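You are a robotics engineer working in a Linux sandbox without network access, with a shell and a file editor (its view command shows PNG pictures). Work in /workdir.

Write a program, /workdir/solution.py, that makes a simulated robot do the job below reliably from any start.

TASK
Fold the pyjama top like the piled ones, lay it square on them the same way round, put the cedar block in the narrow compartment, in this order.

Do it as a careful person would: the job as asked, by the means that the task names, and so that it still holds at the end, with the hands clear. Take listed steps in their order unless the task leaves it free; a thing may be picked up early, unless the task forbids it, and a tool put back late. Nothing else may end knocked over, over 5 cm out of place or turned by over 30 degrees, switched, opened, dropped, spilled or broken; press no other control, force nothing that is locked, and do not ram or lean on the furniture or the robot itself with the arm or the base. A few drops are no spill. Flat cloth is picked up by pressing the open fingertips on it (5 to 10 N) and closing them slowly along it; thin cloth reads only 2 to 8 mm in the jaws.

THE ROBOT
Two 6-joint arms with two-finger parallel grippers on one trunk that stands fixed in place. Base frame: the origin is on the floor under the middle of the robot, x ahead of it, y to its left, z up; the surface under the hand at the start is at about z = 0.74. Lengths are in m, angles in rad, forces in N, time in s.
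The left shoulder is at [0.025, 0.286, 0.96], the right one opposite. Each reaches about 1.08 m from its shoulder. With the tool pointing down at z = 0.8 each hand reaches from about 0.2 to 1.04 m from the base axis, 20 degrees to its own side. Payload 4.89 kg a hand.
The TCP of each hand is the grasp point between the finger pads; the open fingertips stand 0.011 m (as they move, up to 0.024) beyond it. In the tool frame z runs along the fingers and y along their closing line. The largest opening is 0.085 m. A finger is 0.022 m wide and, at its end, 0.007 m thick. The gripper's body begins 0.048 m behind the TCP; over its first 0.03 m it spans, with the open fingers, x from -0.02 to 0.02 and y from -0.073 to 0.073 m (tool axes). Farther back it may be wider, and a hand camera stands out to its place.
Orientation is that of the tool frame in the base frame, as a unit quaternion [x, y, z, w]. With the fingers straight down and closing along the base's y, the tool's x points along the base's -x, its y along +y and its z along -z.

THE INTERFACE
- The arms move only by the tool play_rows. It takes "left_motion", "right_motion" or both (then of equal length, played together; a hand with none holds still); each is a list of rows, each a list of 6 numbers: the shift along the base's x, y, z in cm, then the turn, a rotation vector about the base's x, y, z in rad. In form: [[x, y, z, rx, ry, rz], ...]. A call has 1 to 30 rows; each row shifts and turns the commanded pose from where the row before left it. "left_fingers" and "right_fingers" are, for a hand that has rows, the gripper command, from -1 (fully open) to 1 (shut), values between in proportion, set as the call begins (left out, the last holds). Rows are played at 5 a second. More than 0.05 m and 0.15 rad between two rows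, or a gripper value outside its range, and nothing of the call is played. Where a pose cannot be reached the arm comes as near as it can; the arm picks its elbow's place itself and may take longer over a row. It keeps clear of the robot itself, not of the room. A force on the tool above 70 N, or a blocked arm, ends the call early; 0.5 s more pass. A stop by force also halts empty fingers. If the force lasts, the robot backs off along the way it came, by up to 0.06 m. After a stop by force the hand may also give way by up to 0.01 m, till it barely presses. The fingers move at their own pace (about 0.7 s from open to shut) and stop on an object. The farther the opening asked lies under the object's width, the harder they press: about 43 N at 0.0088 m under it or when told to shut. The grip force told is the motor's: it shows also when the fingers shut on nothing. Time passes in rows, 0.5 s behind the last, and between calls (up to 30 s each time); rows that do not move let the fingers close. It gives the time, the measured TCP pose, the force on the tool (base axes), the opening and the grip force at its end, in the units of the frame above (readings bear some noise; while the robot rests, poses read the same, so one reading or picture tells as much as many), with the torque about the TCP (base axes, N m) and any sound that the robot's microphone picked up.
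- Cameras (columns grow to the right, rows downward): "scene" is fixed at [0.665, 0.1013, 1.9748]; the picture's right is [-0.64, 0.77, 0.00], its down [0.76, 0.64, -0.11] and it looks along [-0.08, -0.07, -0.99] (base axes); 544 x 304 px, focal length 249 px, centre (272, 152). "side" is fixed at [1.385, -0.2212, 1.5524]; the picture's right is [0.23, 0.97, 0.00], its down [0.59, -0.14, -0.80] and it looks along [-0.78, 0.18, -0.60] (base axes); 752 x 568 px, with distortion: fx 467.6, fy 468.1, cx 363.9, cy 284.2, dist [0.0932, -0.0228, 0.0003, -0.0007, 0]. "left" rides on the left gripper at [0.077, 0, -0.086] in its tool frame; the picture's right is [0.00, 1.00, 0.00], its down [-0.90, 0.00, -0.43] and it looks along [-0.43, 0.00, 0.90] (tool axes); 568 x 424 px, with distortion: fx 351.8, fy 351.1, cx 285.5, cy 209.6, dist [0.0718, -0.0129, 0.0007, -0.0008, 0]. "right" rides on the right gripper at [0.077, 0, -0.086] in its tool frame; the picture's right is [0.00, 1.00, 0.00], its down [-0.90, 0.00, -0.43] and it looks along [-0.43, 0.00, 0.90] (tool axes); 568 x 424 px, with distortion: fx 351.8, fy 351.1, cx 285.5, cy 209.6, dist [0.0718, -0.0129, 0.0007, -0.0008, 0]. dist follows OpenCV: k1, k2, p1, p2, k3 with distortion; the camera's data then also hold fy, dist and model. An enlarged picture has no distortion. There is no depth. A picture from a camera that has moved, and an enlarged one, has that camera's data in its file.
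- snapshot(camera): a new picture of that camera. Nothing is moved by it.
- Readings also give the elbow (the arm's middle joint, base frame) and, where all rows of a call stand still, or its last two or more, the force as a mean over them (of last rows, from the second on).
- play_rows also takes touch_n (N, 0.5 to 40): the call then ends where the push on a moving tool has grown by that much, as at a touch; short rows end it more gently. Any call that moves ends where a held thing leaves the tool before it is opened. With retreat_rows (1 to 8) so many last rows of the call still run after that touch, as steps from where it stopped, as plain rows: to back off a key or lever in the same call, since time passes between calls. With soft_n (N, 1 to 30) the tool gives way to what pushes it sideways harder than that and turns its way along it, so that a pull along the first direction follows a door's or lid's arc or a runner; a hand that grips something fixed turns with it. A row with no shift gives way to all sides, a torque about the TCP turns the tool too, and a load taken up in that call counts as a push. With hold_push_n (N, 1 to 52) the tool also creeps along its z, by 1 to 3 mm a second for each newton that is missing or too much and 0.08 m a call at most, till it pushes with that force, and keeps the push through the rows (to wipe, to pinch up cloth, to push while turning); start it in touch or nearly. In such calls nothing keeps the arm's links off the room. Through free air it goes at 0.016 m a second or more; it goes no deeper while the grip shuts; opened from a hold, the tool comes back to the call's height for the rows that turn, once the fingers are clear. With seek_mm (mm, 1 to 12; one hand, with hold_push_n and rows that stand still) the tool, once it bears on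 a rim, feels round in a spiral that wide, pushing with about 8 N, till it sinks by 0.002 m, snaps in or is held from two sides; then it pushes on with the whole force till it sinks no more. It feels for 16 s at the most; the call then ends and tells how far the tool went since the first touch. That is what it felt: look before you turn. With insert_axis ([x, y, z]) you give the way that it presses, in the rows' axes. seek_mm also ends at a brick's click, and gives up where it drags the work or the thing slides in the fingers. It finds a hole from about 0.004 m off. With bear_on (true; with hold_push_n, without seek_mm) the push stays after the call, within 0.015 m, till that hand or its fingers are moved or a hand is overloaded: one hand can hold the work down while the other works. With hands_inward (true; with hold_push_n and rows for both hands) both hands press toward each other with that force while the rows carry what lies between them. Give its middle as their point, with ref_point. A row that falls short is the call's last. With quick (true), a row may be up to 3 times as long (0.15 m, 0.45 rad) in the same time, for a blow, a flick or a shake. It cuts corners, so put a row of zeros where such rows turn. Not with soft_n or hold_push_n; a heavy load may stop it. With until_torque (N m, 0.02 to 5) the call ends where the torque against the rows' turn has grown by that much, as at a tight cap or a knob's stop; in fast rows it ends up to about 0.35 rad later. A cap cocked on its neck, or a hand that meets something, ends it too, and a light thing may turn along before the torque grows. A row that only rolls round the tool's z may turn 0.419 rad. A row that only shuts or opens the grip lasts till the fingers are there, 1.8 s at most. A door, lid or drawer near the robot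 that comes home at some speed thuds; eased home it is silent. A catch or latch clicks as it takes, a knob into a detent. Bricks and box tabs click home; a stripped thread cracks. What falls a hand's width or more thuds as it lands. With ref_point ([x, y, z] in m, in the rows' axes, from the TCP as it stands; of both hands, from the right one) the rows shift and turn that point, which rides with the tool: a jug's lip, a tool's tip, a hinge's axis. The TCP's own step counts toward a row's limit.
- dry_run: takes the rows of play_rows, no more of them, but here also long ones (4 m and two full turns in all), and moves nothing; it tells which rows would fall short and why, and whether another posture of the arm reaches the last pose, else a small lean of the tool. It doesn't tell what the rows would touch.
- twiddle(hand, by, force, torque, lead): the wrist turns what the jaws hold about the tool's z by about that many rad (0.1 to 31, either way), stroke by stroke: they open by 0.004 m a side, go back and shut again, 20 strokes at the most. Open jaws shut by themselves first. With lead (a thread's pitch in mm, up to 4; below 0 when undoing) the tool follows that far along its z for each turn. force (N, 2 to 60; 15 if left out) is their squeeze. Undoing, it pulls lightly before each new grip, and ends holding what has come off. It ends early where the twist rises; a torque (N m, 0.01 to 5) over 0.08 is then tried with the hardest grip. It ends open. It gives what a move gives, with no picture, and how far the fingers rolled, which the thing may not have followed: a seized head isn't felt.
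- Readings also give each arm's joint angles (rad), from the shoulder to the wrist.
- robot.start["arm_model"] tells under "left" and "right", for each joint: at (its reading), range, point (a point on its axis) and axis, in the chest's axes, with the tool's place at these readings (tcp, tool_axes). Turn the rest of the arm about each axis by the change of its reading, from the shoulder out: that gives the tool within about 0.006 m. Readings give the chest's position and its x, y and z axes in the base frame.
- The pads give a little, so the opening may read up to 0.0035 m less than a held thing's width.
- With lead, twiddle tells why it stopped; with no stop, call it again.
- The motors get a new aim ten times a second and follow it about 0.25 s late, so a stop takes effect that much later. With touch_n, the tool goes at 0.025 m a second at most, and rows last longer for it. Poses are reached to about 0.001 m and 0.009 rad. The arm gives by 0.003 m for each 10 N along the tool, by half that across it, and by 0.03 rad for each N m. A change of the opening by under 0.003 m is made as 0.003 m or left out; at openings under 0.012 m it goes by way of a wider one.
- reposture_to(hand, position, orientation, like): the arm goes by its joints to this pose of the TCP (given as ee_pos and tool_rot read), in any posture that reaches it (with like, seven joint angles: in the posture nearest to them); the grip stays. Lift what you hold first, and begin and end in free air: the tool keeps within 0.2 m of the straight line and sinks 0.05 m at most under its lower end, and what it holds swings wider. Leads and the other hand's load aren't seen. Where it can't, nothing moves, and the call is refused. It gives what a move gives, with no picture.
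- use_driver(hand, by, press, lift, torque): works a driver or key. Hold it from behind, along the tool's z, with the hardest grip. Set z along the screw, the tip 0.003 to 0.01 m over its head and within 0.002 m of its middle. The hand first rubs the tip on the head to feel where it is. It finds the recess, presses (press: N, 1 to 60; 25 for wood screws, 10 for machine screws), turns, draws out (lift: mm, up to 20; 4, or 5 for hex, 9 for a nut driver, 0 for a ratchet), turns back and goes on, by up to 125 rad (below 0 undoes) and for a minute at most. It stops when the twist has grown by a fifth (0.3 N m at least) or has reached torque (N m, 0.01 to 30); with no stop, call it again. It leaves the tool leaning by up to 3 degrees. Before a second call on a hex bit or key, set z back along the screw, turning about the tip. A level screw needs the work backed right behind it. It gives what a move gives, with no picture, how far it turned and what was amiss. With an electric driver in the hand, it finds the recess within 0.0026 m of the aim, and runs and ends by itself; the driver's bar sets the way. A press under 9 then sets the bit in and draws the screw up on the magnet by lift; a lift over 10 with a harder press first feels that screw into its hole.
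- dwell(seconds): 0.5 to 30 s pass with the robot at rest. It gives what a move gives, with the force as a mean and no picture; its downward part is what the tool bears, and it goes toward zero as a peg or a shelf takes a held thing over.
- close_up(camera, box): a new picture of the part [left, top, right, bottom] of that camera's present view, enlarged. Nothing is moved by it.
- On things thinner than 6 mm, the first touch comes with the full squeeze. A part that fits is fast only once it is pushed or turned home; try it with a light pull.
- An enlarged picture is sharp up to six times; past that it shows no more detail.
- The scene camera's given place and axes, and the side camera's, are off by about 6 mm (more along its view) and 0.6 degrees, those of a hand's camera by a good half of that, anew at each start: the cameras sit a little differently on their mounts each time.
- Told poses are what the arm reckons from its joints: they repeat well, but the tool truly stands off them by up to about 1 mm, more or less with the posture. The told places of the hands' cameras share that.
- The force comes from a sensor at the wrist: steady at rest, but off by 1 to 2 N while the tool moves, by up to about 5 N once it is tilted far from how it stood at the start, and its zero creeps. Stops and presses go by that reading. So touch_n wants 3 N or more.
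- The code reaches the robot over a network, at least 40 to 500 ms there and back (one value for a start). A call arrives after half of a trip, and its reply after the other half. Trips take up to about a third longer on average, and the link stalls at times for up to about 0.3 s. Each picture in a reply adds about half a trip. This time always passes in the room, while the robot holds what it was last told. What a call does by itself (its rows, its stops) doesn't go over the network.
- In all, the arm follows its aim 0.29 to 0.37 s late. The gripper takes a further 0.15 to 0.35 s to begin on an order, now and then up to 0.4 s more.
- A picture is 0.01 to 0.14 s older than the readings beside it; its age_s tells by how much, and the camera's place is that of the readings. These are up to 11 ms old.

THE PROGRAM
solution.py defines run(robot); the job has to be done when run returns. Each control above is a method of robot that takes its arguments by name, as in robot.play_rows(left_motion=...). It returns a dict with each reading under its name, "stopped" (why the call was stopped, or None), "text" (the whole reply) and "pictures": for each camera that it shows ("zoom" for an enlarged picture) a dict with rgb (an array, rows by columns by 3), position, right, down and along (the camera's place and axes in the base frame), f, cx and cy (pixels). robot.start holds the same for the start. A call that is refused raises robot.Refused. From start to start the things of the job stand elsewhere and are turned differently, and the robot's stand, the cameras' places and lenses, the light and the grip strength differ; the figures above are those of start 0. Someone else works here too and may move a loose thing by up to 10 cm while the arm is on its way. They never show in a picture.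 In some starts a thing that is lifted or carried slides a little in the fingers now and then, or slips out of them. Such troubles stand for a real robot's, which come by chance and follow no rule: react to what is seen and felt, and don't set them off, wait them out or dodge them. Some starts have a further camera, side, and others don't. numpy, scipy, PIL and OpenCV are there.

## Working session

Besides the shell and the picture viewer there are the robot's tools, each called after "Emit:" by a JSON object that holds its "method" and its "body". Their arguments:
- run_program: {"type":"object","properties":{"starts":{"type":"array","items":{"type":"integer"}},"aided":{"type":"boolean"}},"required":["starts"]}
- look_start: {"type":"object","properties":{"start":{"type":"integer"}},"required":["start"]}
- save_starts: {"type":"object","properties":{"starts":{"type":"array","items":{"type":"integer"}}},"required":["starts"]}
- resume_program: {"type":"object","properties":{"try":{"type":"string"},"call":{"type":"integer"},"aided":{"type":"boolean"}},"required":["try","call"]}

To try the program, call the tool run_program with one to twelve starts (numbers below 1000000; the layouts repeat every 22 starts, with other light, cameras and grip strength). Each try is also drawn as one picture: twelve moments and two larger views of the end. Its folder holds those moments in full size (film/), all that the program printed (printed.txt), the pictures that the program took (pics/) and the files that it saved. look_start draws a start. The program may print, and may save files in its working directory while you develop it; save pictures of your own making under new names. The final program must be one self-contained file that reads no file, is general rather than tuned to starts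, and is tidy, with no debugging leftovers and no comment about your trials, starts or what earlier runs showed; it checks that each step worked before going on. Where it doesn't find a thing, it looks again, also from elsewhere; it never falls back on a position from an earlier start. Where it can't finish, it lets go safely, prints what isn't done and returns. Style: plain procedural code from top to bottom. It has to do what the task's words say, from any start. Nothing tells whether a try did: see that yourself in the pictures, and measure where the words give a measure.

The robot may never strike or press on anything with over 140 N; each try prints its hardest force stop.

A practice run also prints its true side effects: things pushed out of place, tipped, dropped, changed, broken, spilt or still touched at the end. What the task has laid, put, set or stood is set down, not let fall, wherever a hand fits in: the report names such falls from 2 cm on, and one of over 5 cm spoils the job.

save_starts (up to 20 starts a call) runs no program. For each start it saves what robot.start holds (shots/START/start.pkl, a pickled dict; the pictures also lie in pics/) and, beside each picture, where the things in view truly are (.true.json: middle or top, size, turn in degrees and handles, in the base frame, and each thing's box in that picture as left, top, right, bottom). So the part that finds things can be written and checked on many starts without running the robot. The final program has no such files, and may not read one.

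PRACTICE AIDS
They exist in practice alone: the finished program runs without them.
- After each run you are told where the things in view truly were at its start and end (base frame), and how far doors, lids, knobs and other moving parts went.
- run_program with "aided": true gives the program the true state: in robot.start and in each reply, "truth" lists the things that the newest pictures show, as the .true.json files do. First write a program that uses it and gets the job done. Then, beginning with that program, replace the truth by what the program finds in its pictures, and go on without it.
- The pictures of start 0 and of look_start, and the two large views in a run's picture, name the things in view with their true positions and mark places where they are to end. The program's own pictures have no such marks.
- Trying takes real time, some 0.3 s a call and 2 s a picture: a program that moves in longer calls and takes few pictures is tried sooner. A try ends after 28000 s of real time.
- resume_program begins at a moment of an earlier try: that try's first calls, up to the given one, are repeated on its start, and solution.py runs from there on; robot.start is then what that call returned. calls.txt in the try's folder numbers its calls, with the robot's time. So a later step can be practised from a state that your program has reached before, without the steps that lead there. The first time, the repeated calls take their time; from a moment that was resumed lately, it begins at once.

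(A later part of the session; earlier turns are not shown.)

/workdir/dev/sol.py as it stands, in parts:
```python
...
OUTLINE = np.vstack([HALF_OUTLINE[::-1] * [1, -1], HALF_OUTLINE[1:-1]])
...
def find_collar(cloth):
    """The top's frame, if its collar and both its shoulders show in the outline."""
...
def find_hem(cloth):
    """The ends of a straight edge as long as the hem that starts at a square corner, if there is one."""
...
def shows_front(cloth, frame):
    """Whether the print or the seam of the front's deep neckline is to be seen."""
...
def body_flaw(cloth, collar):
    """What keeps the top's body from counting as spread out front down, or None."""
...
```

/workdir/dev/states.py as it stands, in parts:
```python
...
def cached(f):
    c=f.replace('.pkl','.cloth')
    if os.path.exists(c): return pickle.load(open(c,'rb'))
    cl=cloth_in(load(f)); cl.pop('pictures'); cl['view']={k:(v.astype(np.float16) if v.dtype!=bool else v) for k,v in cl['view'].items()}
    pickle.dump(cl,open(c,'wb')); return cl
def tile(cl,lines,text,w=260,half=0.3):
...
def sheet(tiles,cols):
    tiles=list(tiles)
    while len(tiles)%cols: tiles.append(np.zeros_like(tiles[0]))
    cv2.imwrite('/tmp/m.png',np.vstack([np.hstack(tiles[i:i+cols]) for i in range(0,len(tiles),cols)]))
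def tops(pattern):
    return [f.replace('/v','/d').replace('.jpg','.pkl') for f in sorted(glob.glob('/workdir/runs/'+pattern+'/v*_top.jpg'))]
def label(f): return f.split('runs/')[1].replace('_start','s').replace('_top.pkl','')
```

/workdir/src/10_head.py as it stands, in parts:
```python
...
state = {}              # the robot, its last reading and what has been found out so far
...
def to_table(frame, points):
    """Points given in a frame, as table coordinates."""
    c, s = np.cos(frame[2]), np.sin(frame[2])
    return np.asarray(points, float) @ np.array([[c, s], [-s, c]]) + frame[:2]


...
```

```bash
cd /workdir; cat src/55_hold.py src/60_spread.py
```

```text
# ---------------------------------------------------------------- taking hold of cloth

EDGE_PINCH = 0.024      # openings with which the fingertips are set on an edge, on an end and on a fold
END_PINCH = 0.032
FOLD_PINCH = 0.04


def end_spot(cloth, end):
    """The spot nearest to an end at which both fingertips rest on cloth, and their closing direction."""
    pads = np.array([[s * (END_PINCH / 2 + d), w] for s in (-1, 1) for d in (0.0, 0.006) for w in (-0.008, 0, 0.008)])
    places = cloth["points"][np.linalg.norm(cloth["points"] - end, axis=1) < 0.07]
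    crowding = np.maximum(0.03 - map_values(state["room"], places), 0)
    options = []
    for closing in np.arange(0, np.pi, np.pi / 12):
        cover = np.clip(map_values(cloth["depth"], places[:, None] + to_table([0, 0, closing], pads)), -0.01, 0.002)
        cost = np.linalg.norm(places - end, axis=1) - 6 * cover.mean(1) + 2 * crowding
        spot, hand = places[cost.argmin()], nearer_hand(end)
        options.append((cost.min() + 0.3 * lean_cost(grip_pose(hand, spot, 0, closing + np.pi / 2)), spot, closing))
    return min(options, key=lambda option: option[0])[1:]


def edge_spot(cloth, point, outward, inset=0.011):
    """The spot a little inside the cloth's edge on a line through a point."""
    steps = np.arange(-0.05, 0.05, 0.001)
    inside = steps[map_values(cloth["depth"], point + steps[:, None] * outward) > 0]
    if not len(inside):
        raise Failed("no cloth where it was expected")
    return point + (inside.max() - inset) * outward


def yaws_for(closing):
    """The yaws at which the fingers close along that direction."""
    yaw = wrap(closing - np.pi / 2, np.pi)
    return [yaw, yaw - np.copysign(np.pi, yaw)]


def grip_pose(hand, spot, height, yaw):
    """A pose for gripping. Where it must lean to reach, it does so with both fingertips level if it can."""
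    way = direction(yaw) * np.copysign(1, direction(yaw) @ (spot - shoulder(hand)[:2]))
    poses = np.array([pose(spot, height + 0.011 * np.sin(lean), yaw, pointing(way, lean))
                      for lean in np.arange(0, 0.55, 0.02)])
    spans = stretch(hand, poses)
    level = poses[np.argmax(spans < FULL_STRETCH - 0.002)] if spans.min() < FULL_STRETCH - 0.002 else poses[spans.argmin()]
    return lean_to_reach(hand, level[None])[0]


def lean_cost(grip):
    """A cost for a grip's lean, high where it lifts one fingertip above the other."""
    return 0.1 * np.linalg.norm(grip[4:]) + 0.7 * abs(grip[4:] @ direction(grip[3]))


def two_hand_grips(spots, closings, plan, height=0.0):
    """Share two spots between the hands and choose their yaws so that a plan is easiest to carry out.

    plan(grips, order) gives each hand's further poses and a merit; order tells which spot each hand has."""
    options = []
    for order in ({"left": 0, "right": 1}, {"left": 1, "right": 0}):
        if min(spare_reach(h, spots[k], height, 0.5) for h, k in order.items()) < -0.02:
            continue
        for yaws in itertools.product(*(yaws_for(closings[order[h]]) for h in HANDS)):
            grips = {h: grip_pose(h, spots[order[h]], height, yaw) for h, yaw in zip(HANDS, yaws)}
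            if ease({h: np.array([g + RAISED, g]) for h, g in grips.items()}) < 0.004:
                continue
            further, merit = plan(grips, order)
            margin = ease({h: np.vstack([grips[h], further[h]]) for h in HANDS})
            score = merit + min(margin, 0.04) - 0.002 * np.abs(yaws).sum() - sum(map(lean_cost, grips.values()))
            if margin > 0.002:
                options.append((score, grips, further))
    if not options:
        raise Failed("the two spots cannot be held at once")
    dbg('grips', [round(o[0], 3) for o in options], max(options, key=lambda o: o[0])[1]) #DBG
    return max(options, key=lambda option: option[0])[1:]


def check_hold(hands):
    if not all(holds_cloth(h) for h in hands):
        raise Failed("the fingers hold no cloth")


def pinch(grips, width):
    """Press the open fingertips on the cloth at these poses and close them."""
    hands = list(grips)
    travel({h: g + RAISED for h, g in grips.items()}, {h: width for h in hands})
    move({h: [g + [0, 0, 0.004, 0, 0, 0]] for h, g in grips.items()}, step=0.04)
    for _ in range(8):
        before = {h: measured_pose(h)[2] for h in hands}
        hold_still(hands, 3, hold_push_n=7)
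        hs('pressed', hands) #DBG
        if all(before[h] - measured_pose(h)[2] < 0.006 or state["reading"][h + "_contact_force"][2] > 3 for h in hands):
            break
    hold_still(hands, 3, {h: 0.0 for h in hands}, hold_push_n=7)
    hs('pinched', hands) #DBG
    check_hold(hands)


def let_go(hands, away=(0.0, 0.0), width=0.022):
    """Open the fingers and leave the cloth, upward and a little to one side."""
    hold_still(hands, 1, {h: width for h in hands})
    away = np.asarray(away, float)
    move({h: [shifted(h, *(0.02 * away), 0.02), shifted(h, *(0.03 * away), 0.11)] for h in hands})


def put_down():
    """Lower whatever cloth the hands still hold to the free table and let it go."""
    holding = [h for h in HANDS if holds_cloth(h)]
    low = [h for h in HANDS if h not in holding and measured_pose(h)[2] < TABLE_Z + 0.1]
    if low:
        let_go(low, width=max(0.022, *(opening(h) for h in low)))
    if not holding:
        return
    if len(holding) == 1:
        move({OTHER[holding[0]]: [rest_pose(OTHER[holding[0]])]})
    places = {h: measured_pose(h) for h in holding}
    middle = np.mean([p[:2] for p in places.values()], axis=0)
    shift = np.zeros(2)
    if min(map_values(state["room"], [p[:2]])[0] for p in places.values()) < 0.12:
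        shift = to_table(state["bed"], (LENGTH / 2, 0)) - middle
        height = max(0.35, *(p[2] - TABLE_Z for p in places.values()))
        move({h: [pose(p[:2], height, p[3]), pose(p[:2] + shift, height, p[3])] for h, p in places.items()})
    move({h: [pose(p[:2] + shift, 0.03, p[3])] for h, p in places.items()})
    let_go(holding)


def pull_taut(most):
    """Draw the hands apart until the cloth between them pulls, by that much at most."""
    apart = unit(measured_pose("left")[:2] - measured_pose("right")[:2])
    move({h: [shifted(h, *(SIDE[h] * apart * most / 2))] for h in HANDS}, step=0.005, touch_n=3)
    span = np.linalg.norm(measured_pose("left")[:2] - measured_pose("right")[:2])
    dbg('taut', span, [opening(h) for h in HANDS]) #DBG
    return span


def line_turn(grips, frame, sides):
    """The turn that brings the line between the hands across a frame, the left hand on that side of it."""
    line = heading(grips["left"][:2] - grips["right"][:2])
    return wrap(frame[2] + (sides - 1) * np.pi / 2) - wrap(line - np.pi / 2)


# ---------------------------------------------------------------- spreading the top

def best_place(footprint, reaches, near, angles, liking=lambda angle: 0.0):
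    """The frame in which a footprint has most room and the hands reach best, with its score.

    Each reach is (hand, point in the frame, height, greatest lean)."""
    grid = np.array(list(itertools.product(np.arange(0.2, 1.1, 0.0125), np.arange(-0.6, 0.61, 0.025))))
    edge = along_line(footprint, 0.04, closed=True)
    options = []
    for angle in angles:
        room = map_values(state["room"], grid[:, None] + to_table([0, 0, angle], edge)).min(1)
        spare = np.min([spare_reach(hand, grid + to_table([0, 0, angle], point), height, lean)
                        for hand, point, height, lean in reaches], axis=0)
        score = np.minimum(room, 0.06) + 4 * np.minimum(room - 0.012, 0) + np.minimum(spare, 0.04)
        score += np.minimum(spare, 0) + liking(angle) - 0.03 * np.linalg.norm(grid - near, axis=1)
        options.append((np.r_[grid[score.argmax()], angle], score.max()))
    return max(options, key=lambda option: option[1])


def choose_beds():
    """Choose where the top is folded, lined up with the pile, and where it is laid crosswise to turn it round."""
    angle = wrap(state["pile"][2] + np.pi)
    sides = np.sign(np.cos(angle))
    near, far = (CUFF, HEM_CORNER) if sides > 0 else (HEM_CORNER, CUFF)
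    reaches = []
    for hand in HANDS:
        own, other = [1, sides * SIDE[hand]], [1, -sides * SIDE[hand]]
        reaches += [(hand, far * own, 0, 0.0), (hand, near * other, 0, 0.05), (hand, SHOULDER * own, 0, -0.2),
                    (hand, (LENGTH + 0.06, SHOULDER[1] * own[1]), LENGTH, 0.9), (hand, (LENGTH, 0.07 * own[1]), 0, 0.0)]
    upright = 0.0 if sides > 0 else np.pi
    state["bed"], _ = best_place(OUTLINE, reaches, (0.6, 0), upright + np.arange(-0.3, 0.31, 0.1),
                                 lambda a: -0.05 * abs(a - upright))
    tray_hand = nearer_hand(state["pile"])
    reaches = [(h, SHOULDER * side, 0, 0.0) for h in HANDS for side in BOTH_SIDES]
    reaches += [(h, (LENGTH + 0.04, -0.14 * SIDE[h]), LENGTH, 0.9) for h in HANDS]
    state["cross_bed"], _ = best_place(rectangle(0, LENGTH, -0.2, 0.2), reaches, (0.6, 0), [-SIDE[tray_hand] * np.pi / 2])
    dbg('beds', state["bed"], state["cross_bed"]) #DBG


def draw_out(cloth, end):
    """Hang the top from one end and lay it down lengthwise. Returns where that end and the other lie."""
    spot, closing = end_spot(cloth, end)
    hand = nearer_hand(spot)
    reaches = [(hand, (-0.31, 0), 0.55, 0.6), (hand, (0.25, 0), 0, 0.0), (OTHER[hand], (-0.27, 0), 0, 0.0)]
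    frame, _ = best_place(rectangle(-0.3, 0.28, -0.13, 0.13), reaches + [(hand, (-0.25, 0), 0, 0.0)], spot,
                          np.arange(-np.pi, np.pi, np.pi / 12), lambda angle: -0.02 * abs(np.cos(angle)))
    start, finish = to_table(frame, [(-0.31, 0), (0.25, 0)])
    yaw = min(yaws_for(closing), key=lambda y: abs(y - heading(spot - shoulder(hand)[:2])))
    last_yaw = yaws_for(frame[2])[0]
    travel({hand: pose(spot, 0.2, yaw), OTHER[hand]: rest_pose(OTHER[hand])})
    pinch({hand: grip_pose(hand, spot, 0.002, yaw)}, END_PINCH)
    move({hand: [pose((spot + cloth["centre"]) / 2, 0.3, yaw), pose(cloth["centre"], 0.5, yaw), pose(start, 0.55, last_yaw)]})
    hold_still([hand], 2)
    check_hold([hand])
    move({hand: [pose(start, 0.51, last_yaw), pose(finish, 0.01, last_yaw)]})
    let_go([hand], direction(frame[2]))
    return finish, start


def lift_and_lay(spots, closings, width, span, depth, places, lean=0.0):
    """Hang the top between two spots, pull it taut and lay it down with the held edge leading.

    places(order) gives a frame whose x runs from the held edge back along the cloth, the side of it
    that the left hand takes, and a merit. Returns the middle of the place."""
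    def plan(grips, order):
        frame, sides, merit = places(order)
        turn = line_turn(grips, frame, sides)
        slack = min(np.linalg.norm(spots[0] - spots[1]), span - 0.015)
        route = [(depth + 0.06, slack, depth + 0.035, 0), (depth + 0.06, span, depth + 0.01, 0),
                 (depth - 0.04, span, depth - 0.04, 0), (0.1, span, 0.105, lean), (0, span, 0.008, lean)]
        further = {}
        for hand, grip in grips.items():
            further[hand] = np.array([pose(grip[:2], 0.18, grip[3])] + [
                pose(to_table(frame, (x, sides * SIDE[hand] * y / 2)), z, grip[3] + turn, pointing(direction(frame[2]), a))
                for x, y, z, a in route])
        return further, merit - 0.01 * abs(turn)

    grips, further = two_hand_grips(spots, closings, plan)
    pinch(grips, width)
    move({h: further[h][:2] for h in HANDS})
    taut = pull_taut(span + 0.035 - np.linalg.norm(further["left"][1, :2] - further["right"][1, :2]))
    check_hold(HANDS)
    dsnap('hang') #DBG
    apart = unit(further["left"][-1, :2] - further["right"][-1, :2])
    for hand in HANDS:
        further[hand][2:, :2] += SIDE[hand] * apart * (taut - VAR['relax'] - span) / 2
    move({h: further[h][2:] for h in HANDS}, step=0.035)
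    if width < 0.03: dsnap('laid', r=110) #DBG
    let_go(HANDS, unit(further["left"][-1, :2] - further["left"][-2, :2]))
    return np.mean([further[h][[3, -1], :2] for h in HANDS], axis=(0, 1))


def spread_between_ends(cloth, ends):
    """Hold the top by two opposite ends and lay it down doubled along the line between them."""
    spots, closings = zip(*(end_spot(cloth, end) for end in ends))
    options = []
    for sides in (1, -1):
        reaches = [(h, (x, 0.25 * sides * SIDE[h]), z, lean) for h in HANDS
                   for x, z, lean in ((0, 0, 0.2), (0.36, 0.34, 0.7))]
        reaches += [(h, (0.2, 0.05 * sides * SIDE[OTHER[h]]), 0, 0.0) for h in HANDS]
        frame, score = best_place(rectangle(-0.04, 0.31, -0.28, 0.28), reaches, cloth["centre"],
                                  np.arange(-np.pi, np.pi, np.pi / 12), lambda angle: 0.02 * sides * np.cos(angle))
        options.append((frame, sides, score))
    best = max(options, key=lambda option: option[2])
    return lift_and_lay(spots, closings, END_PINCH, 0.49, 0.3, lambda order: best)


def spread_by_hem(cloth, corners, outward):
    """Hang the top by its hem and lay it out crosswise, so that its collar shows."""
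    inward = unit(corners[::-1] - corners)
    outward = unit(outward - (outward @ inward[0]) * inward[0])
    spots = [edge_spot(cloth, corner + 0.017 * way, outward, 0.012) for corner, way in zip(corners, inward)]
    frame = np.r_[to_table(state["cross_bed"], (LENGTH - 0.01, 0)), state["cross_bed"][2] + np.pi]
    return lift_and_lay(spots, [heading(outward)] * 2, EDGE_PINCH, 0.275, LENGTH - 0.01, lambda order: (frame, 1, 0.0), 0.4)


def spread_by_shoulders(cloth, frame):
    """Hang the top by its shoulders and lay it on its bed front down, or crosswise if the arms would cross."""
    spots = [edge_spot(cloth, to_table(frame, VAR['shoulder'] * side), -direction(frame[2])) for side in BOTH_SIDES]
    sides = np.sign(np.cos(state["bed"][2]))
    left_spot = int((sides > 0) == shows_front(cloth, frame))

    def places(order):
        bed, side, merit = (state["bed"], sides, 0.15) if order["left"] == left_spot else (state["cross_bed"], -1, 0.0)
        return np.r_[to_table(bed, (SHOULDER[0] + 0.01, 0)), bed[2]], side, merit

    return lift_and_lay(spots, [frame[2]] * 2, EDGE_PINCH, 2 * VAR['shoulder'][1], LENGTH - SHOULDER[0], places, VAR['lean'])


def straighten_sleeve(cloth, frame, side):
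    """Draw a sleeve that lies bunched out to its length."""
    cuff, outward = cuffs(cloth, frame)[side], BOTH_SIDES[side] * [0, 1]
    spot, goal = to_table(frame, [cuff - 0.012 * outward, (CUFF - [0, 0.012]) * BOTH_SIDES[side]])
    hand = nearer_hand(spot)
    yaw = yaws_for(frame[2] + np.pi / 2)[0]
    pinch({hand: grip_pose(hand, spot, 0.001, yaw)}, EDGE_PINCH)
    move({hand: [pose(spot, 0.025, yaw), pose((spot + goal) / 2, 0.025, yaw), pose(goal, 0.006, yaw)]}, step=0.02)
    let_go([hand], unit(goal - frame[:2]))


def spread_top():
    """Work on the top until it lies flat on its bed, front down. Returns what is seen of it and its frame."""
    near, held, tugs = state["top"][0][:2], None, 0
    for _ in range(VAR.get('rounds', 24)):
        try:
            cloth = look_at_top(near)
            near, last_held, held = cloth["centre"], held, None
            collar, hem, ends = find_collar(cloth), find_hem(cloth), farthest_ends(cloth)
            dbg('top: %.3f long, %.3f m2, collar %.1f' % (np.linalg.norm(ends[0] - ends[1]), cloth['area'], 1000 * cloth['misfit']), truth1()) #DBG
            show('top', cloth['view'], [to_table(collar, OUTLINE)] if collar is not None else [], cloth) #DBG
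            if collar is not None:
                frame = squared(cloth, collar)
                flaw = body_flaw(cloth, collar)
                if np.linalg.norm(frame[:2] - state["bed"][:2]) > 0.07 or abs(wrap(frame[2] - state["bed"][2])) > 0.3:
                    flaw = flaw or "it is not on its bed"
                sleeves = np.abs(cuffs(cloth, frame)[:, 1])
                if not flaw and sleeves.min() > CUFF[1] - 0.022:
                    return cloth, frame
                if not flaw and sleeves.min() > 0.18 and tugs < 3:
                    say("straightening a sleeve")
                    tugs += 1
                    straighten_sleeve(cloth, frame, sleeves.argmin())
                else:
                    say(f"spreading the top by its shoulders: {flaw or 'a sleeve is not spread'}")
                    near, tugs = spread_by_shoulders(cloth, collar), 0
            elif hem is not None:
                say("spreading the top by its hem")
                near = spread_by_hem(cloth, *hem)
            elif last_held is not None and np.linalg.norm(ends[0] - ends[1]) > 0.46:
                say("spreading the top between two ends")
                near = spread_between_ends(cloth, ends)
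            else:
                say("drawing the top out by one end")
                gaps = -np.linalg.norm(ends - (0.5, 0), axis=1) if last_held is None else np.linalg.norm(ends - last_held, axis=1)
                held, tail = draw_out(cloth, ends[gaps.argmax()])
                near = (held + tail) / 2
        except Failed as trouble:
            say(f"once more: {trouble}")
            put_down()
    raise Failed("the top would not lie flat")
```

```bash
cd /workdir; cat src/70_fold.py src/75_stack.py src/80_block.py src/90_run.py src/95_dbg.py dev/variants.py dev/build.py
```

```text
# ---------------------------------------------------------------- folding the top

FOLD_LENGTH = 0.22
FOLD_WIDTHS = (0.089, 0.084)    # from the middle to a side fold, at the shoulder and at the hem


def fold_over(spots, goals, closing, lean, landing, height=0.0):
    """Pinch an edge at two spots and carry it over in an arc to lie at the goals."""
    def plan(grips, order):
        further = {}
        for hand, k in order.items():
            way = goals[k] - spots[k]
            rise = 0.3 * np.linalg.norm(way) + 0.008
            further[hand] = np.array([pose(spots[k] + way * (1 - np.cos(a)) / 2, rise * np.sin(a) + landing * a / np.pi,
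                                           grips[hand][3], pointing(-unit(way), lean * a / np.pi))
                                      for a in np.linspace(0, np.pi, 7)[1:]])
        return further, 0.0

    grips, further = two_hand_grips(spots, [closing] * 2, plan, height)
    pinch(grips, EDGE_PINCH)
    move(further, step=0.025)
    check_hold(HANDS)
    hs('landed') #DBG
    let_go(HANDS, unit(goals[0] - spots[0]))


def look_at_fold(frame, length, height):
    """Look at the partly folded top and bring its frame up to date by its collar."""
    cloth = look_at_top(to_table(frame, (length / 2, 0)), height)
    collar = fit_line(cloth["depth"], COLLAR[4:-4], frame)
    dbg('fold look', to_frame(frame, collar[:2]), collar[2] - frame[2], truth1()) #DBG
    show('fold', cloth['view'], [to_table(frame, rectangle(0, length, -0.0945, 0.0945))], cloth, 0.26) #DBG
    if np.linalg.norm(collar[:2] - frame[:2]) < 0.03:
        frame = np.r_[collar[:2], frame[2]]
    return cloth, frame


def side_widths(cloth, frame, length):
    """How far the cloth reaches to either side, in bands from the shoulders on."""
    starts = np.arange(0.04, length - 0.05, 0.03)
    return np.array([[abs(outermost(cloth, frame, side * [0, 1], (x, x + 0.03))[1]) for x in starts] for side in BOTH_SIDES])


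def fold_side(cloth, frame, side):
    """Fold one side in over the back, sleeve and all."""
    mirror = BOTH_SIDES[side]
    spots = np.array([cuffs(cloth, frame)[side] + [0.005, -0.012] * mirror,
                      hem_corners(cloth, frame)[side] + [-0.017, -0.01] * mirror])
    goals = spots * [1, -1] + 2 * np.outer(np.add(FOLD_WIDTHS, 0.003), [0, mirror[1]])
    fold_over(to_table(frame, spots), to_table(frame, goals), frame[2] + np.pi / 2, 0.6, 0.012 + 0.003 * side)


def fold_hem(cloth, frame):
    """Fold the lower half up over the sleeves."""
    ahead = direction(frame[2])
    edges = [outermost(cloth, frame, side * [0, 1], (LENGTH - 0.08, LENGTH - 0.03))[1] for side in BOTH_SIDES]
    spots = np.array([edge_spot(cloth, to_table(frame, (LENGTH, y - 0.015 * side[1])), ahead, 0.01)
                      for y, side in zip(edges, BOTH_SIDES)])
    local = to_frame(frame, spots)
    goals = np.stack([2 * FOLD_LENGTH - local[:, 0], local[:, 1] - local[:, 1].mean()], -1)
    fold_over(spots, to_table(frame, goals), frame[2], 0.5, 0.022, 0.002)


def fold_top(cloth, frame):
    """Fold the flat top into a packet. Returns what is seen of it and its frame."""
    for side in (0, 1):
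        say("folding a side in")
        fold_side(cloth, frame, side)
        cloth, frame = look_at_fold(frame, LENGTH, 0.006)
        widths = side_widths(cloth, frame, LENGTH)[:side + 1]
        dbg('widths', widths) #DBG
        if widths.max() > 0.112 or widths.min() < 0.065:
            raise Failed("a side fold is off its line")
    say("folding the hem up")
    fold_hem(cloth, frame)
    cloth, frame = look_at_fold(frame, FOLD_LENGTH, 0.012)
    widths, length = side_widths(cloth, frame, FOLD_LENGTH), outermost(cloth, frame, [1, 0])[0]
    dbg('packet', widths, length) #DBG
    if widths.max() > 0.112 or widths.min() < 0.07 or abs(length - FOLD_LENGTH) > 0.022:
        raise Failed("the packet is not square")
    return cloth, frame


# ---------------------------------------------------------------- the tray and its pile

TRAY_SIZE, TRAY_HEIGHT = np.array([0.33, 0.22]), 0.022
PILE_SIZE, PILE_HEIGHT = np.array([0.229, 0.189]), 0.048
COMPARTMENT, COMPARTMENT_SIZE, COMPARTMENT_FLOOR = np.array([-0.124, 0.0]), np.array([0.064, 0.2]), 0.006


def end_outline(size, end, reach):
    """Points on one end of a rectangle and on its sides for some way from that end, the corners left out."""
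    x, y = size / 2
    sides = [along_line([[end * (x - 0.02), s * y], [end * (x - reach), s * y]], 0.005) for s in (1, -1)]
    return np.vstack(sides + [along_line([[end * x, 0.02 - y], [end * x, y - 0.02]], 0.005)])


def fit_outline(mask, line, frame):
    """The frame, near a guess, in which a line lies on the outline of the mask's largest region."""
    blobs = regions(opened(mask, 3), 0.01)
    if not blobs:
        return None
    depth = cv2.GaussianBlur(signed_distance(ndimage.binary_fill_holes(blobs[0])), (0, 0), 0.8)
    frame = fit_line(depth, line, fit_line(depth, line, frame, 0.01))
    dbg('fit', frame, np.percentile(np.abs(map_values(depth, to_table(frame, line))), [50, 70, 95])) #DBG
    return frame if np.percentile(np.abs(map_values(depth, to_table(frame, line))), 70) < 0.005 else None


def cloth_colour(view):
    return view["seen"] & (view["yellow"] > 0.5) & (view["red"] < view["yellow"])


def locate_tray(with_pile=True):
    """Measure the tray and the pile. The x of their frames runs from the collars toward the folded ends."""
    for turn in (0.0, 0.5, -0.5):
        tray = state["tray"][0]
        picture = look_at(at_height(tray[:2], TABLE_Z + TRAY_HEIGHT), 0.5, turn)
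        dump('tray', [picture]) #DBG
        view = top_view([picture], TABLE_Z + TRAY_HEIGHT)
        around = view["seen"] & map_polygon(box_corners(tray, TRAY_SIZE, 0.03)) & map_polygon(box_corners(*state["table"]))
        piled = mask_points(cloth_colour(view) & around)
        if len(piled) > 1000:
            tray = tray + [0, 0, np.pi * (to_frame(tray, piled.mean(0))[0] < 0)]
            tray = fit_outline(around & (view["red"] + view["yellow"] > 0.27), end_outline(TRAY_SIZE, -1, 0.16), tray)
        if len(piled) > 1000 and tray is not None:
            state["tray"] = tray, TRAY_SIZE
            if not with_pile:
                return
            view = top_view([picture], TABLE_Z + PILE_HEIGHT - 0.006)
            pile = fit_outline(cloth_colour(view), end_outline(PILE_SIZE, 1, 0.18), np.r_[to_table(tray, (0.04, 0)), tray[2]])
            if pile is not None:
                state["pile"] = np.r_[pile[:2], wrap(pile[2])]
                dbg('tray', tray, np.degrees(wrap(tray[2])) + 90, 'pile', pile, np.degrees(wrap(pile[2])) + 90) #DBG
                map_free_space()
                return
        look_round(("tray",))
    raise Failed("the tray cannot be made out")


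def lay_on_pile(cloth, frame):
    """Hang the packet from its folded end and lay it on the pile, which turns its collar to the top."""
    ahead, pile = direction(frame[2]), state["pile"]
    edges = [outermost(cloth, frame, side * [0, 1], (FOLD_LENGTH - 0.06, FOLD_LENGTH - 0.015))[1] for side in BOTH_SIDES]
    spots = np.array([edge_spot(cloth, to_table(frame, (FOLD_LENGTH, y - 0.018 * side[1])), ahead, 0.01)
                      for y, side in zip(edges, BOTH_SIDES)])
    half = np.linalg.norm(spots[0] - spots[1]) / 2 + 0.003
    sides, end = np.sign(np.cos(pile[2])), PILE_SIZE[0] / 2 - 0.012

    def plan(grips, order):
        turn = line_turn(grips, pile, sides)
        for short in [0.0] + list(np.arange(0.04, 0.21, 0.01)):
            route = ((-0.2, 0.3), (-0.18, 0.225), (-0.02, PILE_HEIGHT + 0.075), (end, PILE_HEIGHT + 0.014))
            further = {}
            for hand, grip in grips.items():
                lift = [pose(grip[:2] - back * ahead, z, grip[3]) for back, z in ((0.02, 0.1), (0.15, 0.21), (0.16, 0.3))]
                further[hand] = np.array(lift + [pose(to_table(pile, (x - short, sides * SIDE[hand] * half)), z, grip[3] + turn)
                                                 for x, z in route])
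            reach = min(spare_reach(h, p[-1, :2], p[-1, 2] - TABLE_Z, 0.6) for h, p in further.items())
            if reach > 0 and ease({h: p[3:] for h, p in further.items()}) > 0.01:
                break
        return further, -0.2 * short

    grips, further = two_hand_grips(spots, [frame[2]] * 2, plan, 0.005)
    pinch(grips, FOLD_PINCH)
    move({h: p[:4] for h, p in further.items()}, step=0.03)
    check_hold(HANDS)
    dsnap('carry', r=110) #DBG
    move({h: p[4:] for h, p in further.items()}, step=0.025)
    check_hold(HANDS)
    dsnap('down', r=80) #DBG
    let_go(HANDS, width=0.03)
    held = to_frame(pile, np.mean([p[-1, :2] for p in further.values()], axis=0))
    dbg('short by', end - held[0]) #DBG
    hand = nearer_hand(pile)
    travel({OTHER[hand]: rest_pose(OTHER[hand])})
    if end - held[0] > 0.01:
        yaw = further[hand][-1, 3]
        pinch({hand: grip_pose(hand, to_table(pile, held), PILE_HEIGHT + 0.004, yaw)}, END_PINCH)
        move({hand: [shifted(hand, z=0.011), pose(to_table(pile, (end, 0)), PILE_HEIGHT + 0.011, yaw)]}, step=0.015)
        let_go([hand], width=0.03)


def check_on_pile():
    pile = state["pile"]
    pictures = [look_at(at_height(pile[:2], TABLE_Z + PILE_HEIGHT + 0.02), 0.42, turn) for turn in (0.0, 0.7, -0.7)]
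    dump('pile', pictures) #DBG
    show('pile', top_view(pictures[:1], TABLE_Z + PILE_HEIGHT + 0.018), [box_corners(pile, PILE_SIZE)], {'print': np.zeros(MAP_SHAPE, bool), 'points': pile[None, :2]}, 0.17) #DBG
    dbg('on pile', truth()) #DBG
    dsnap('done', at=np.r_[pile[:2], 0.79], r=60) #DBG


# ---------------------------------------------------------------- the cedar block

BLOCK_SIZE, BLOCK_HEIGHT = np.array([0.07, 0.038]), 0.022


def block_in(picture, base):
    """The frame of the block, standing at that height, if the picture shows all of it."""
    view = top_view([picture], TABLE_Z + base + BLOCK_HEIGHT / 2)
    red, yellow = (cv2.GaussianBlur(view[k], (0, 0), 0.7) for k in ("red", "yellow"))
    cedar = view["seen"] & map_polygon(box_corners(*state["table"], 0.01)) & (red > 0.36) & (red - yellow > 0.06)
    for blob in regions(opened(ndimage.binary_fill_holes(cedar), 5), 0.0015):
        frame, size = bounding_box(mask_points(blob))
        dbg('block', frame, size) #DBG
        if np.abs(size - BLOCK_SIZE - 0.002).max() < 0.013 and view["seen"][map_polygon(box_corners(frame, size, 0.003))].all():
            return frame
    return None


def find_block():
    for turn in (0.0, 0.6, -0.6):
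        picture = look_at(at_height(state["block"][0][:2], TABLE_Z), 0.4, turn)
        dump('block', [picture]) #DBG
        frame = block_in(picture, 0.0)
        if frame is not None:
            state["block"] = frame, BLOCK_SIZE
            return frame
        look_round(("block",))
    raise Failed("the cedar block is not to be seen")


def block_grip(hand, frame):
    """How to take the block: by its ends where the hand has room beside the tray, else by its sides."""
    knuckles = to_table(frame, rectangle(-0.075, 0.075, -0.02, 0.02))
    beyond_tray = np.abs(to_frame(state["tray"][0], along_line(knuckles, 0.01, True))) - TRAY_SIZE / 2
    by_ends = beyond_tray.max(1).min() > 0.0
    yaws = yaws_for(frame[2] + (0 if by_ends else np.pi / 2))
    yaw = min(yaws, key=lambda y: abs(y - heading(frame[:2] - shoulder(hand)[:2])))
    return grip_pose(hand, frame[:2], -0.002 if by_ends else 0.004, yaw), by_ends


def pick_block():
    """Take the block. Returns the hand, its pose on the block and whether it has it by the ends."""
    frame = find_block()
    for _ in range(5):
        hand = nearer_hand(frame)
        grip, by_ends = block_grip(hand, frame)
        travel({hand: grip + RAISED}, {hand: OPEN})
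        seen = block_in(snapshot(hand), 0.0)
        if seen is not None and np.linalg.norm(seen[:2] - frame[:2]) < 0.006 and abs(wrap(seen[2] - frame[2], np.pi)) < 0.15:
            break
        frame = find_block() if seen is None else seen
    else:
        raise Failed("the cedar block does not stay in one place")
    move({hand: [grip + [0, 0, 0.034, 0, 0, 0]]}, fingers={hand: OPEN if by_ends else 0.06})
    if move({hand: [grip]}, step=0.005, touch_n=6):
        raise Failed("a finger met something beside the cedar block")
    width = BLOCK_SIZE[0 if by_ends else 1]
    hold_still([hand], 1, {hand: width - 0.008})
    move({hand: [grip + [0, 0, 0.15, 0, 0, 0]]}, step=0.03)
    hs('block', [hand]) #DBG
    if abs(opening(hand) - width + 0.001) > 0.0045:
        raise Failed("the cedar block is not in the fingers")
    return hand, grip, by_ends


def set_block(hand, grip, place, closing, floor):
    """Set the held block down at a place, the fingers closing along that direction."""
    yaw = min(yaws_for(closing), key=lambda y: abs(y - grip[3]) + abs(y - heading(place - shoulder(hand)[:2])))
    goal = pose(place, grip[2] - TABLE_Z + floor, yaw, to_table([0, 0, yaw - grip[3]], grip[4:]))
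    move({hand: [goal + [0, 0, 0.15, 0, 0, 0], goal + [0, 0, 0.03, 0, 0, 0]]}, step=0.03)
    touched = move({hand: [goal - [0, 0, 0.008, 0, 0, 0]]}, step=0.003, touch_n=4)
    hs('set %s' % touched, [hand]) #DBG
    if measured_pose(hand)[2] > goal[2] + 0.011:
        say("the cedar block came to rest too high")
    hold_still([hand], 1, {hand: min(OPEN, opening(hand) + 0.016)})
    move({hand: [shifted(hand, z=0.15)]}, step=0.03)


def block_is_home():
    tray = state["tray"][0]
    picture = look_at(at_height(to_table(tray, COMPARTMENT), TABLE_Z), 0.35)
    dump('home', [picture]) #DBG
    frame = block_in(picture, COMPARTMENT_FLOOR)
    if frame is None:
        return False
    state["block"] = frame, BLOCK_SIZE
    corners = to_frame(tray, box_corners(frame, BLOCK_SIZE)) - COMPARTMENT
    return bool((np.abs(corners) < COMPARTMENT_SIZE / 2 + 0.002).all())


def store_block():
    for _ in range(6):
        try:
            locate_tray(with_pile=False)
            tray = state["tray"][0]
            hand, grip, by_ends = pick_block()
            if by_ends:
                set_block(hand, grip, to_table(tray, COMPARTMENT - [0.003, 0]), tray[2] + np.pi / 2, COMPARTMENT_FLOOR)
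            else:
                set_block(hand, grip, grip[:2], tray[2] + np.pi / 2, 0.0)
            if by_ends and block_is_home():
                return
        except Failed as trouble:
            say(f"once more: {trouble}")
            move({h: [shifted(h, z=0.12)] for h in HANDS})
    raise Failed("the cedar block is not in the narrow compartment")


def run(robot):
    state.clear()
    state.update(robot=robot, reading=robot.start, mounts={}, table_tint={}, shut={h: False for h in HANDS})
    dinit() #DBG
    look_round()
    calibrate_cameras()
    locate_tray()
    choose_beds()
    for attempt in range(VAR.get('folds', 2)):
        try:
            cloth, frame = fold_top(*spread_top())
            locate_tray()
            lay_on_pile(cloth, frame)
            check_on_pile()
            break
        except Failed as trouble:
            say(f"folding anew: {trouble}")
            put_down()
            if 'would not' in str(trouble): break
    store_block()
    travel({h: rest_pose(h) for h in HANDS})

import os, pickle, time, re
np.set_printoptions(precision=4, suppress=True, linewidth=250, legacy='1.25')
VAR = {'relax': 0.008, 'shoulder': np.array([0.042, 0.128]), 'lean': 0.5}
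D = {'n': 0, 't0': time.time()}
def dinit():
    m = re.search(r'start(\d+)', os.getcwd()); D['start'] = int(m.group(1)) if m else -1
    exec(open('/workdir/dev/variants.py').read(), globals())
def dbg(*a):
    print('[%4.0f %5.1f]' % (time.time() - D['t0'], state['reading']['time']), *a, file=open('log.txt', 'a') if 'start' in D else None)
say = dbg
def dump(name, obj):
    if 'start' not in D: return
    D['n'] += 1
    def pack(o):
        if isinstance(o, dict) and 'rgb' in o:
            return dict(o, rgb=cv2.imencode('.png', o['rgb'])[1].tobytes(), clear=cv2.imencode('.png', o['clear'])[1].tobytes())
        if isinstance(o, dict): return {k: pack(v) for k, v in o.items()}
        if isinstance(o, (list, tuple)): return [pack(v) for v in o]
        return o
    st = {k: v for k, v in state.items() if k not in ('robot', 'room', 'reading')}
    st['reading'] = {k: v for k, v in state['reading'].items() if k != 'pictures'}
    pickle.dump((pack(obj), pack(st)), open('d%02d_%s.pkl' % (D['n'], name), 'wb'))
def load(path):
    def unpack(o):
        if isinstance(o, dict) and 'rgb' in o:
            return dict(o, rgb=cv2.imdecode(np.frombuffer(o['rgb'], np.uint8), 1), clear=cv2.imdecode(np.frombuffer(o['clear'], np.uint8), 0))
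        if isinstance(o, dict): return {k: unpack(v) for k, v in o.items()}
        if isinstance(o, list): return [unpack(v) for v in o]
        return o
    obj, st = pickle.load(open(path, 'rb')); state.update(unpack(st))
    if 'table' in state: map_free_space()
    return unpack(obj)
def render(view, lines=(), cloth=None, half=0.33):
    g = view['bright'] * 135; im = np.dstack([g * np.exp(-view['yellow']), g, g * np.exp(view['red'] - 0.1)])
    im = np.clip(im * view['seen'][..., None], 0, 255).astype(np.uint8)
    if cloth is not None: im[cloth['print']] = (255, 0, 255)
    im = cv2.resize(im, None, fx=2, fy=2, interpolation=cv2.INTER_CUBIC)
    for l in lines: cv2.polylines(im, [np.round(map_cells(l)[:, ::-1] * 2 + 0.5).astype(np.int32)], True, (0, 0, 255), 1)
    if cloth is not None:
        c = (map_cells((cloth['points'].min(0) + cloth['points'].max(0)) / 2) * 2).astype(int); n = int(half * 1000)
        im = np.pad(im, ((n, n), (n, n), (0, 0)))[c[0]:c[0] + 2 * n, c[1]:c[1] + 2 * n]
    return im
def show(name, view, lines=(), cloth=None, half=0.33):
    if 'start' in D: cv2.imwrite('v%02d_%s.jpg' % (D['n'], name), render(view, lines, cloth, half))
def dsnap(name, at=None, r=None):
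    if not VAR.get('snaps', True): return
    D['n'] += 1
    if 'side' not in D:
        try: D['side'] = dict(state['robot'].snapshot(camera='side')['pictures']['side'], camera='side')
        except Exception: D['side'] = None
    p = D['side']
    if p is None: return
    pts = [measured_pose(h)[:3] for h in HANDS if opening(h) < 0.06] or [[0.6, 0, 0.8]]
    if at is not None: pts = [at]
    uv = project(p, np.array(pts)); z = max(q[2] for q in pts)
    c = uv.mean(0); r = r or 90 + 250 * (z - 0.74); c[1] += r * 0.4 * (z > 0.9); H, W = p['rgb'].shape[:2]
    box = [max(0, c[0] - r * 1.3), max(0, c[1] - r), min(W, c[0] + r * 1.3), min(H, c[1] + r)]
    try: rgb = state['robot'].close_up(camera='side', box=[float(b) for b in box])['pictures']['zoom']['rgb']
    except Exception as e: return dbg('dsnap', e)
    cv2.imwrite('v%02d_%s.jpg' % (D['n'], name), rgb[:, :, ::-1])
def resume(robot, path):
    state.clear(); state.update(robot=robot, reading=robot.start, mounts={}, table_tint={}, shut={h: False for h in HANDS}); dinit()
    obj = load('/workdir/runs/' + path); state['reading'] = robot.dwell(seconds=0.5)
    return obj
def truth(name='yellow pyjama top'):
    t = state.get('truth') or []
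    t = t['things'] if isinstance(t, dict) else t
    return [{k: v for k, v in x.items() if k not in ('box', 'name')} for x in t if x['name'] == name]
_snapshot = snapshot
def snapshot(camera):
    reply = state['robot'].snapshot(camera=camera); state['truth'] = reply.get('truth')
    return tagged(reply['pictures'][camera], camera)
def hs(tag, hands=HANDS):
    dbg(tag, *['%s z%.1f w%.1f F%s' % (h[0], 1000 * (measured_pose(h)[2] - TABLE_Z), 1000 * opening(h), state['reading'][h + '_contact_force']) for h in hands])
def truth1():
    t = truth()
    return {k: t[0][k] for k in ('top_z', 'lies_open')} if t else None
VAR['rounds'] = 9
VAR['folds'] = 1
VAR['shoulder'] = np.array([[0.042, 0.128], [0.057, 0.155], [0.031, 0.105]][D['start'] % 3])
import glob, sys
final = sys.argv[1:] == ['final']
text = ''.join(open(f).read() for f in sorted(glob.glob('/workdir/src/*.py')) if not (final and 'dbg' in f))
if final: text = ''.join(l for l in text.splitlines(True) if not l.rstrip().endswith('#DBG'))
else: open('/workdir/dev/sol.py', 'w').write(text)
if not final:
    for f in sys.argv[1:]: text += '\n' + open(f).read()
compile(text, 'solution.py', 'exec')
open('/workdir/solution.py', 'w').write(text)
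```

```bash
cd /workdir; cat dev/states.py dev/layouts.py dev/rv.sh; ls runs/006_start2 runs/006_start5 runs/006_start0 runs/006_start1 | head -150; ls shots/0
```

```text
import sys,glob,os; sys.path.insert(0,'/workdir/dev')
from sol import *
def cached(f):
    c=f.replace('.pkl','.cloth')
    if os.path.exists(c): return pickle.load(open(c,'rb'))
    cl=cloth_in(load(f)); cl.pop('pictures'); cl['view']={k:(v.astype(np.float16) if v.dtype!=bool else v) for k,v in cl['view'].items()}
    pickle.dump(cl,open(c,'wb')); return cl
def tile(cl,lines,text,w=260,half=0.3):
    v={k:(x.astype(np.float32) if x.dtype!=bool else x) for k,x in cl['view'].items()}
    im=render(v,[],cl,half); c=(cl['points'].min(0)+cl['points'].max(0))/2
    im=cv2.resize(im,(w,w),interpolation=cv2.INTER_AREA)
    for k,l in enumerate(lines):
        p=((np.asarray(l)-c)/(2*half)*w+w/2)[:,::-1]
        if len(p)<=2:
            for q in p: cv2.circle(im,tuple(int(x) for x in q),4,(255,0,0),-1)
        else: cv2.polylines(im,[np.round(p*16).astype(np.int32)],True,[(0,0,255),(0,255,0),(255,255,0)][k%3],1,cv2.LINE_AA,4)
    for k,t in enumerate(text.split('\n')): cv2.putText(im,t,(2,11+12*k),0,0.38,(255,255,255),1)
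    return im
def sheet(tiles,cols):
    tiles=list(tiles)
    while len(tiles)%cols: tiles.append(np.zeros_like(tiles[0]))
    cv2.imwrite('/tmp/m.png',np.vstack([np.hstack(tiles[i:i+cols]) for i in range(0,len(tiles),cols)]))
def tops(pattern):
    return [f.replace('/v','/d').replace('.jpg','.pkl') for f in sorted(glob.glob('/workdir/runs/'+pattern+'/v*_top.jpg'))]
def label(f): return f.split('runs/')[1].replace('_start','s').replace('_top.pkl','')
import json,glob,numpy as np
def layout(s):
    T={}
    for f in glob.glob(f'/workdir/shots/{s}/pics/*.true.json'):
        for t in json.load(open(f))['things']:
            n=t['name']
            if n=='folded pyjama top': n+=' up' if t['centre'][2]>0.77 else ' low'
            T[n]=t
    return T
#!/bin/bash
# usage: rv.sh RUN COLS WIDTH PATTERN starts...
r=$1; c=$2; w=$3; p=$4; shift 4
python3 - "$r" "$c" "$w" "$p" "$@" <<'P'
import sys,glob,cv2,numpy as np,re
r,c,w,p,*ss=sys.argv[1:]; c=int(c); w=int(w); rows=[]
ds=[f'/workdir/runs/{r}_start{s}' for s in ss] or sorted(glob.glob(f'/workdir/runs/{r}_*'),key=lambda d:int(re.search(r'start(\d+)',d).group(1)))
tiles=[]
for d in ds:
    fs=[f for f in sorted(glob.glob(d+'/v*.jpg')) if re.search(p.split('@')[0],f.split('/')[-1])]
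    if '@' in p: fs=eval('fs['+p.split('@')[1]+']')
    for f in fs:
        im=cv2.imread(f); s=w/max(im.shape[:2]); im=cv2.resize(im,None,fx=s,fy=s,interpolation=cv2.INTER_AREA)
        t=np.zeros((w,w,3),np.uint8); t[:im.shape[0],:im.shape[1]]=im[:w,:w]
        cv2.putText(t,d.split('start')[-1]+' '+f.split('/')[-1][1:-4],(2,13),0,0.45,(255,255,255),1); tiles.append(t)
    if '@' not in p:
        while len(tiles)%c: tiles.append(np.zeros((w,w,3),np.uint8))
while len(tiles)%c: tiles.append(np.zeros((w,w,3),np.uint8))
cv2.imwrite('/tmp/m.png',np.vstack([np.hstack(tiles[i:i+c]) for i in range(0,len(tiles),c)]))
P
runs/006_start0:
calls.txt
d01_round.pkl
d02_calib.pkl
d03_top.cloth
d03_top.pkl
d04_top.cloth
d04_top.pkl
d06_top.cloth
d06_top.pkl
d08_top.cloth
d08_top.pkl
d10_top.cloth
d10_top.pkl
d12_top.cloth
d12_top.pkl
d14_top.cloth
d14_top.pkl
film
film.png
log.txt
pics
printed.txt
solution.py
v01_round.jpg
v03_top.jpg
v04_top.jpg
v05_hang1.jpg
v06_top.jpg
v07_hang1.jpg
v08_top.jpg
v09_hang2.jpg
v10_top.jpg
v11_hang1.jpg
v12_top.jpg
v13_hang2.jpg
v14_top.jpg

runs/006_start1:
calls.txt
d01_round.pkl
d02_calib.pkl
d03_top.cloth
d03_top.pkl
d04_top.cloth
d04_top.pkl
d06_top.cloth
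d06_top.pkl
d07_top.cloth
d07_top.pkl
d09_top.cloth
d09_top.pkl
d11_top.cloth
d11_top.pkl
d13_top.cloth
d13_top.pkl
film
film.png
log.txt
pics
printed.txt
solution.py
v01_round.jpg
v03_top.jpg
v04_top.jpg
v05_hang1.jpg
v06_top.jpg
v07_top.jpg
v08_hang1.jpg
v09_top.jpg
v10_hang2.jpg
v11_top.jpg
v12_hang1.jpg
v13_top.jpg
v14_hang2.jpg

runs/006_start2:
calls.txt
d01_round.pkl
d02_calib.pkl
d03_top.cloth
d03_top.pkl
d05_top.cloth
d05_top.pkl
d07_top.pkl
d08_top.cloth
d08_top.pkl
d10_top.cloth
d10_top.pkl
d12_top.cloth
d12_top.pkl
d14_top.cloth
d14_top.pkl
film
film.png
log.txt
pics
printed.txt
solution.py
v01_round.jpg
v03_top.jpg
v04_hang1.jpg
v05_top.jpg
v06_hang2.jpg
v08_top.jpg
v09_hang1.jpg
v10_top.jpg
v11_hang2.jpg
v12_top.jpg
v13_hang2.jpg
v14_top.jpg

runs/006_start5:
calls.txt
d01_round.pkl
d02_calib.pkl
d03_top.cloth
d03_top.pkl
d05_top.cloth
d05_top.pkl
d07_top.cloth
d07_top.pkl
d09_top.cloth
d09_top.pkl
d10_top.cloth
d10_top.pkl
d11_top.cloth
d11_top.pkl
d12_top.cloth
d12_top.pkl
film
film.png
log.txt
pics
printed.txt
solution.py
v01_round.jpg
v03_top.jpg
v04_hang1.jpg
v05_top.jpg
v06_hang1.jpg
v07_top.jpg
v08_hang2.jpg
v09_top.jpg
v10_top.jpg
v11_top.jpg
v12_top.jpg
pics
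start.pkl
```

View /workdir/start0/pics/000_side.png

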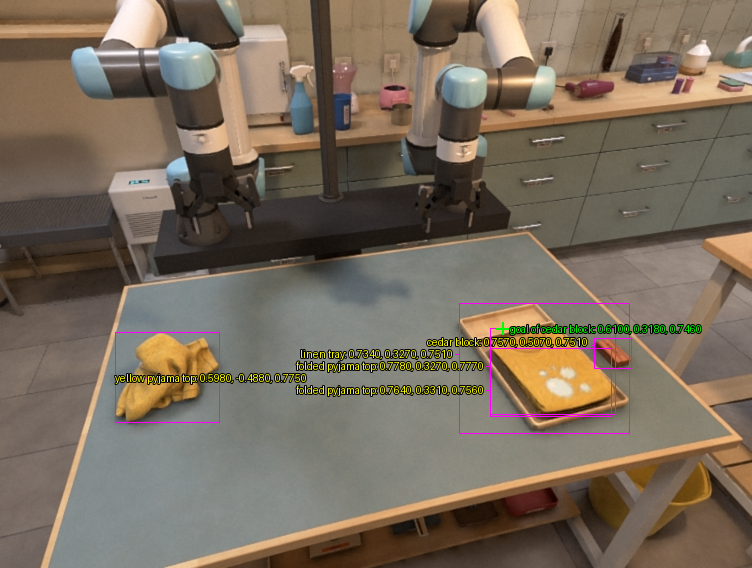

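```bash
cd /workdir; python3 dev/build.py; cat > /tmp/t1.py <<'E'
import sys; sys.path.insert(0,'/workdir/dev')
from states import *
state['reading']={'time':0}
tiles=[]
for f in tops('006*'):
    cl=cached(f); cl['view']={k:(x.astype(np.float32) if x.dtype!=bool else x) for k,x in cl['view'].items()}
    t=time.time(); c=find_collar(cl); t=time.time()-t
    txt='%s %.1f'%(label(f),cl['misfit']*1000)
    if c is not None:
        print(label(f), t); fr=shows_front(cl,c); txt+='\nfront %s\n%s'%(fr,body_flaw(cl,c))
    h=find_hem(cl)
    tiles.append(tile(cl,([to_table(c,OUTLINE)] if c is not None else [])+([h[0]] if h else []),txt,w=200))
sheet(tiles,8)
E
python3 /tmp/t1.py
```

```text
006s0/d12 0.2106797695159912
[   2   0.0] seam 1.004 print 0.0000
[   2   0.0] body [ 0.2153  0.2403  0.1197 -0.2193] cuffs [ 0.2104  0.2408  0.1015 -0.2203] skew 0.19048814982008722 cover 0.41913080528334046
[   2   0.0] seam 1.010 print 0.0000
006s0/d14 0.21437358856201172
[   2   0.0] seam 1.166 print 0.0027
[   2   0.0] body [ 0.13    0.1884  0.3868 -0.1869] cuffs [ 0.105   0.1963  0.0999 -0.256 ] skew 0.05436485754739184 cover 0.5936203873947065
[   2   0.0] seam 1.167 print 0.0027
006s1/d11 0.21129608154296875
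[   3   0.0] seam 1.169 print 0.0000
[   3   0.0] body [ 0.371   0.1913  0.081  -0.1944] cuffs [ 0.1031  0.2515  0.074  -0.1979] skew -0.050043436349827 cover 0.5089976490703142
[   3   0.0] seam 1.161 print 0.0000
006s2/d12 0.20018339157104492
[   5   0.0] seam 1.023 print 0.0000
[   5   0.0] body [ 0.3871  0.1991  0.1287 -0.2001] cuffs [ 0.0837  0.2625  0.0942 -0.2105] skew -0.17728791081884365 cover 0.565738592420727
[   5   0.0] seam 1.029 print 0.0000
006s2/d14 0.2084343433380127
[   5   0.0] seam 0.989 print 0.0000
[   5   0.0] body [ 0.414   0.146   0.3831 -0.1495] cuffs [ 0.0968  0.253   0.0833 -0.2269] skew -0.06586729007914638 cover 0.9951769174954117
[   5   0.0] seam 0.989 print 0.0000
006s3/d13 0.18497347831726074
[   7   0.0] seam 1.070 print 0.0000
[   7   0.0] body [ 0.201   0.0951  0.1758 -0.2004] cuffs [ 0.0046  0.2206  0.1593 -0.2019] skew -0.2073895756753277 cover 0.4028257992914159
[   7   0.0] seam 1.073 print 0.0000
006s5/d09 0.2322683334350586
[  10   0.0] seam 1.015 print 0.0000
[  10   0.0] body [ 0.3915  0.1979  0.151  -0.2042] cuffs [ 0.1067  0.2489  0.1056 -0.2333] skew -0.020610935286607734 cover 0.6294646680942184
[  10   0.0] seam 1.013 print 0.0000
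006s5/d10 0.2243030071258545
[  11   0.0] seam 1.008 print 0.0000
[  11   0.0] body [ 0.3866  0.2031  0.1537 -0.2103] cuffs [ 0.101   0.2484  0.1143 -0.2361] skew -0.03981910310491621 cover 0.6278890270571588
[  11   0.0] seam 1.007 print 0.0000
006s5/d11 0.2631392478942871
[  11   0.0] seam 1.009 print 0.0000
[  11   0.0] body [ 0.3868  0.2039  0.1545 -0.209 ] cuffs [ 0.1023  0.2485  0.1138 -0.2361] skew -0.037427107226479794 cover 0.6268994365716237
[  11   0.0] seam 1.009 print 0.0000
006s5/d12 0.2690713405609131
[  11   0.0] seam 1.010 print 0.0000
[  11   0.0] body [ 0.3862  0.2038  0.154  -0.21  ] cuffs [ 0.1012  0.2487  0.1158 -0.2357] skew -0.04014455362515745 cover 0.6273275972775139
[  11   0.0] seam 1.006 print 0.0000
```

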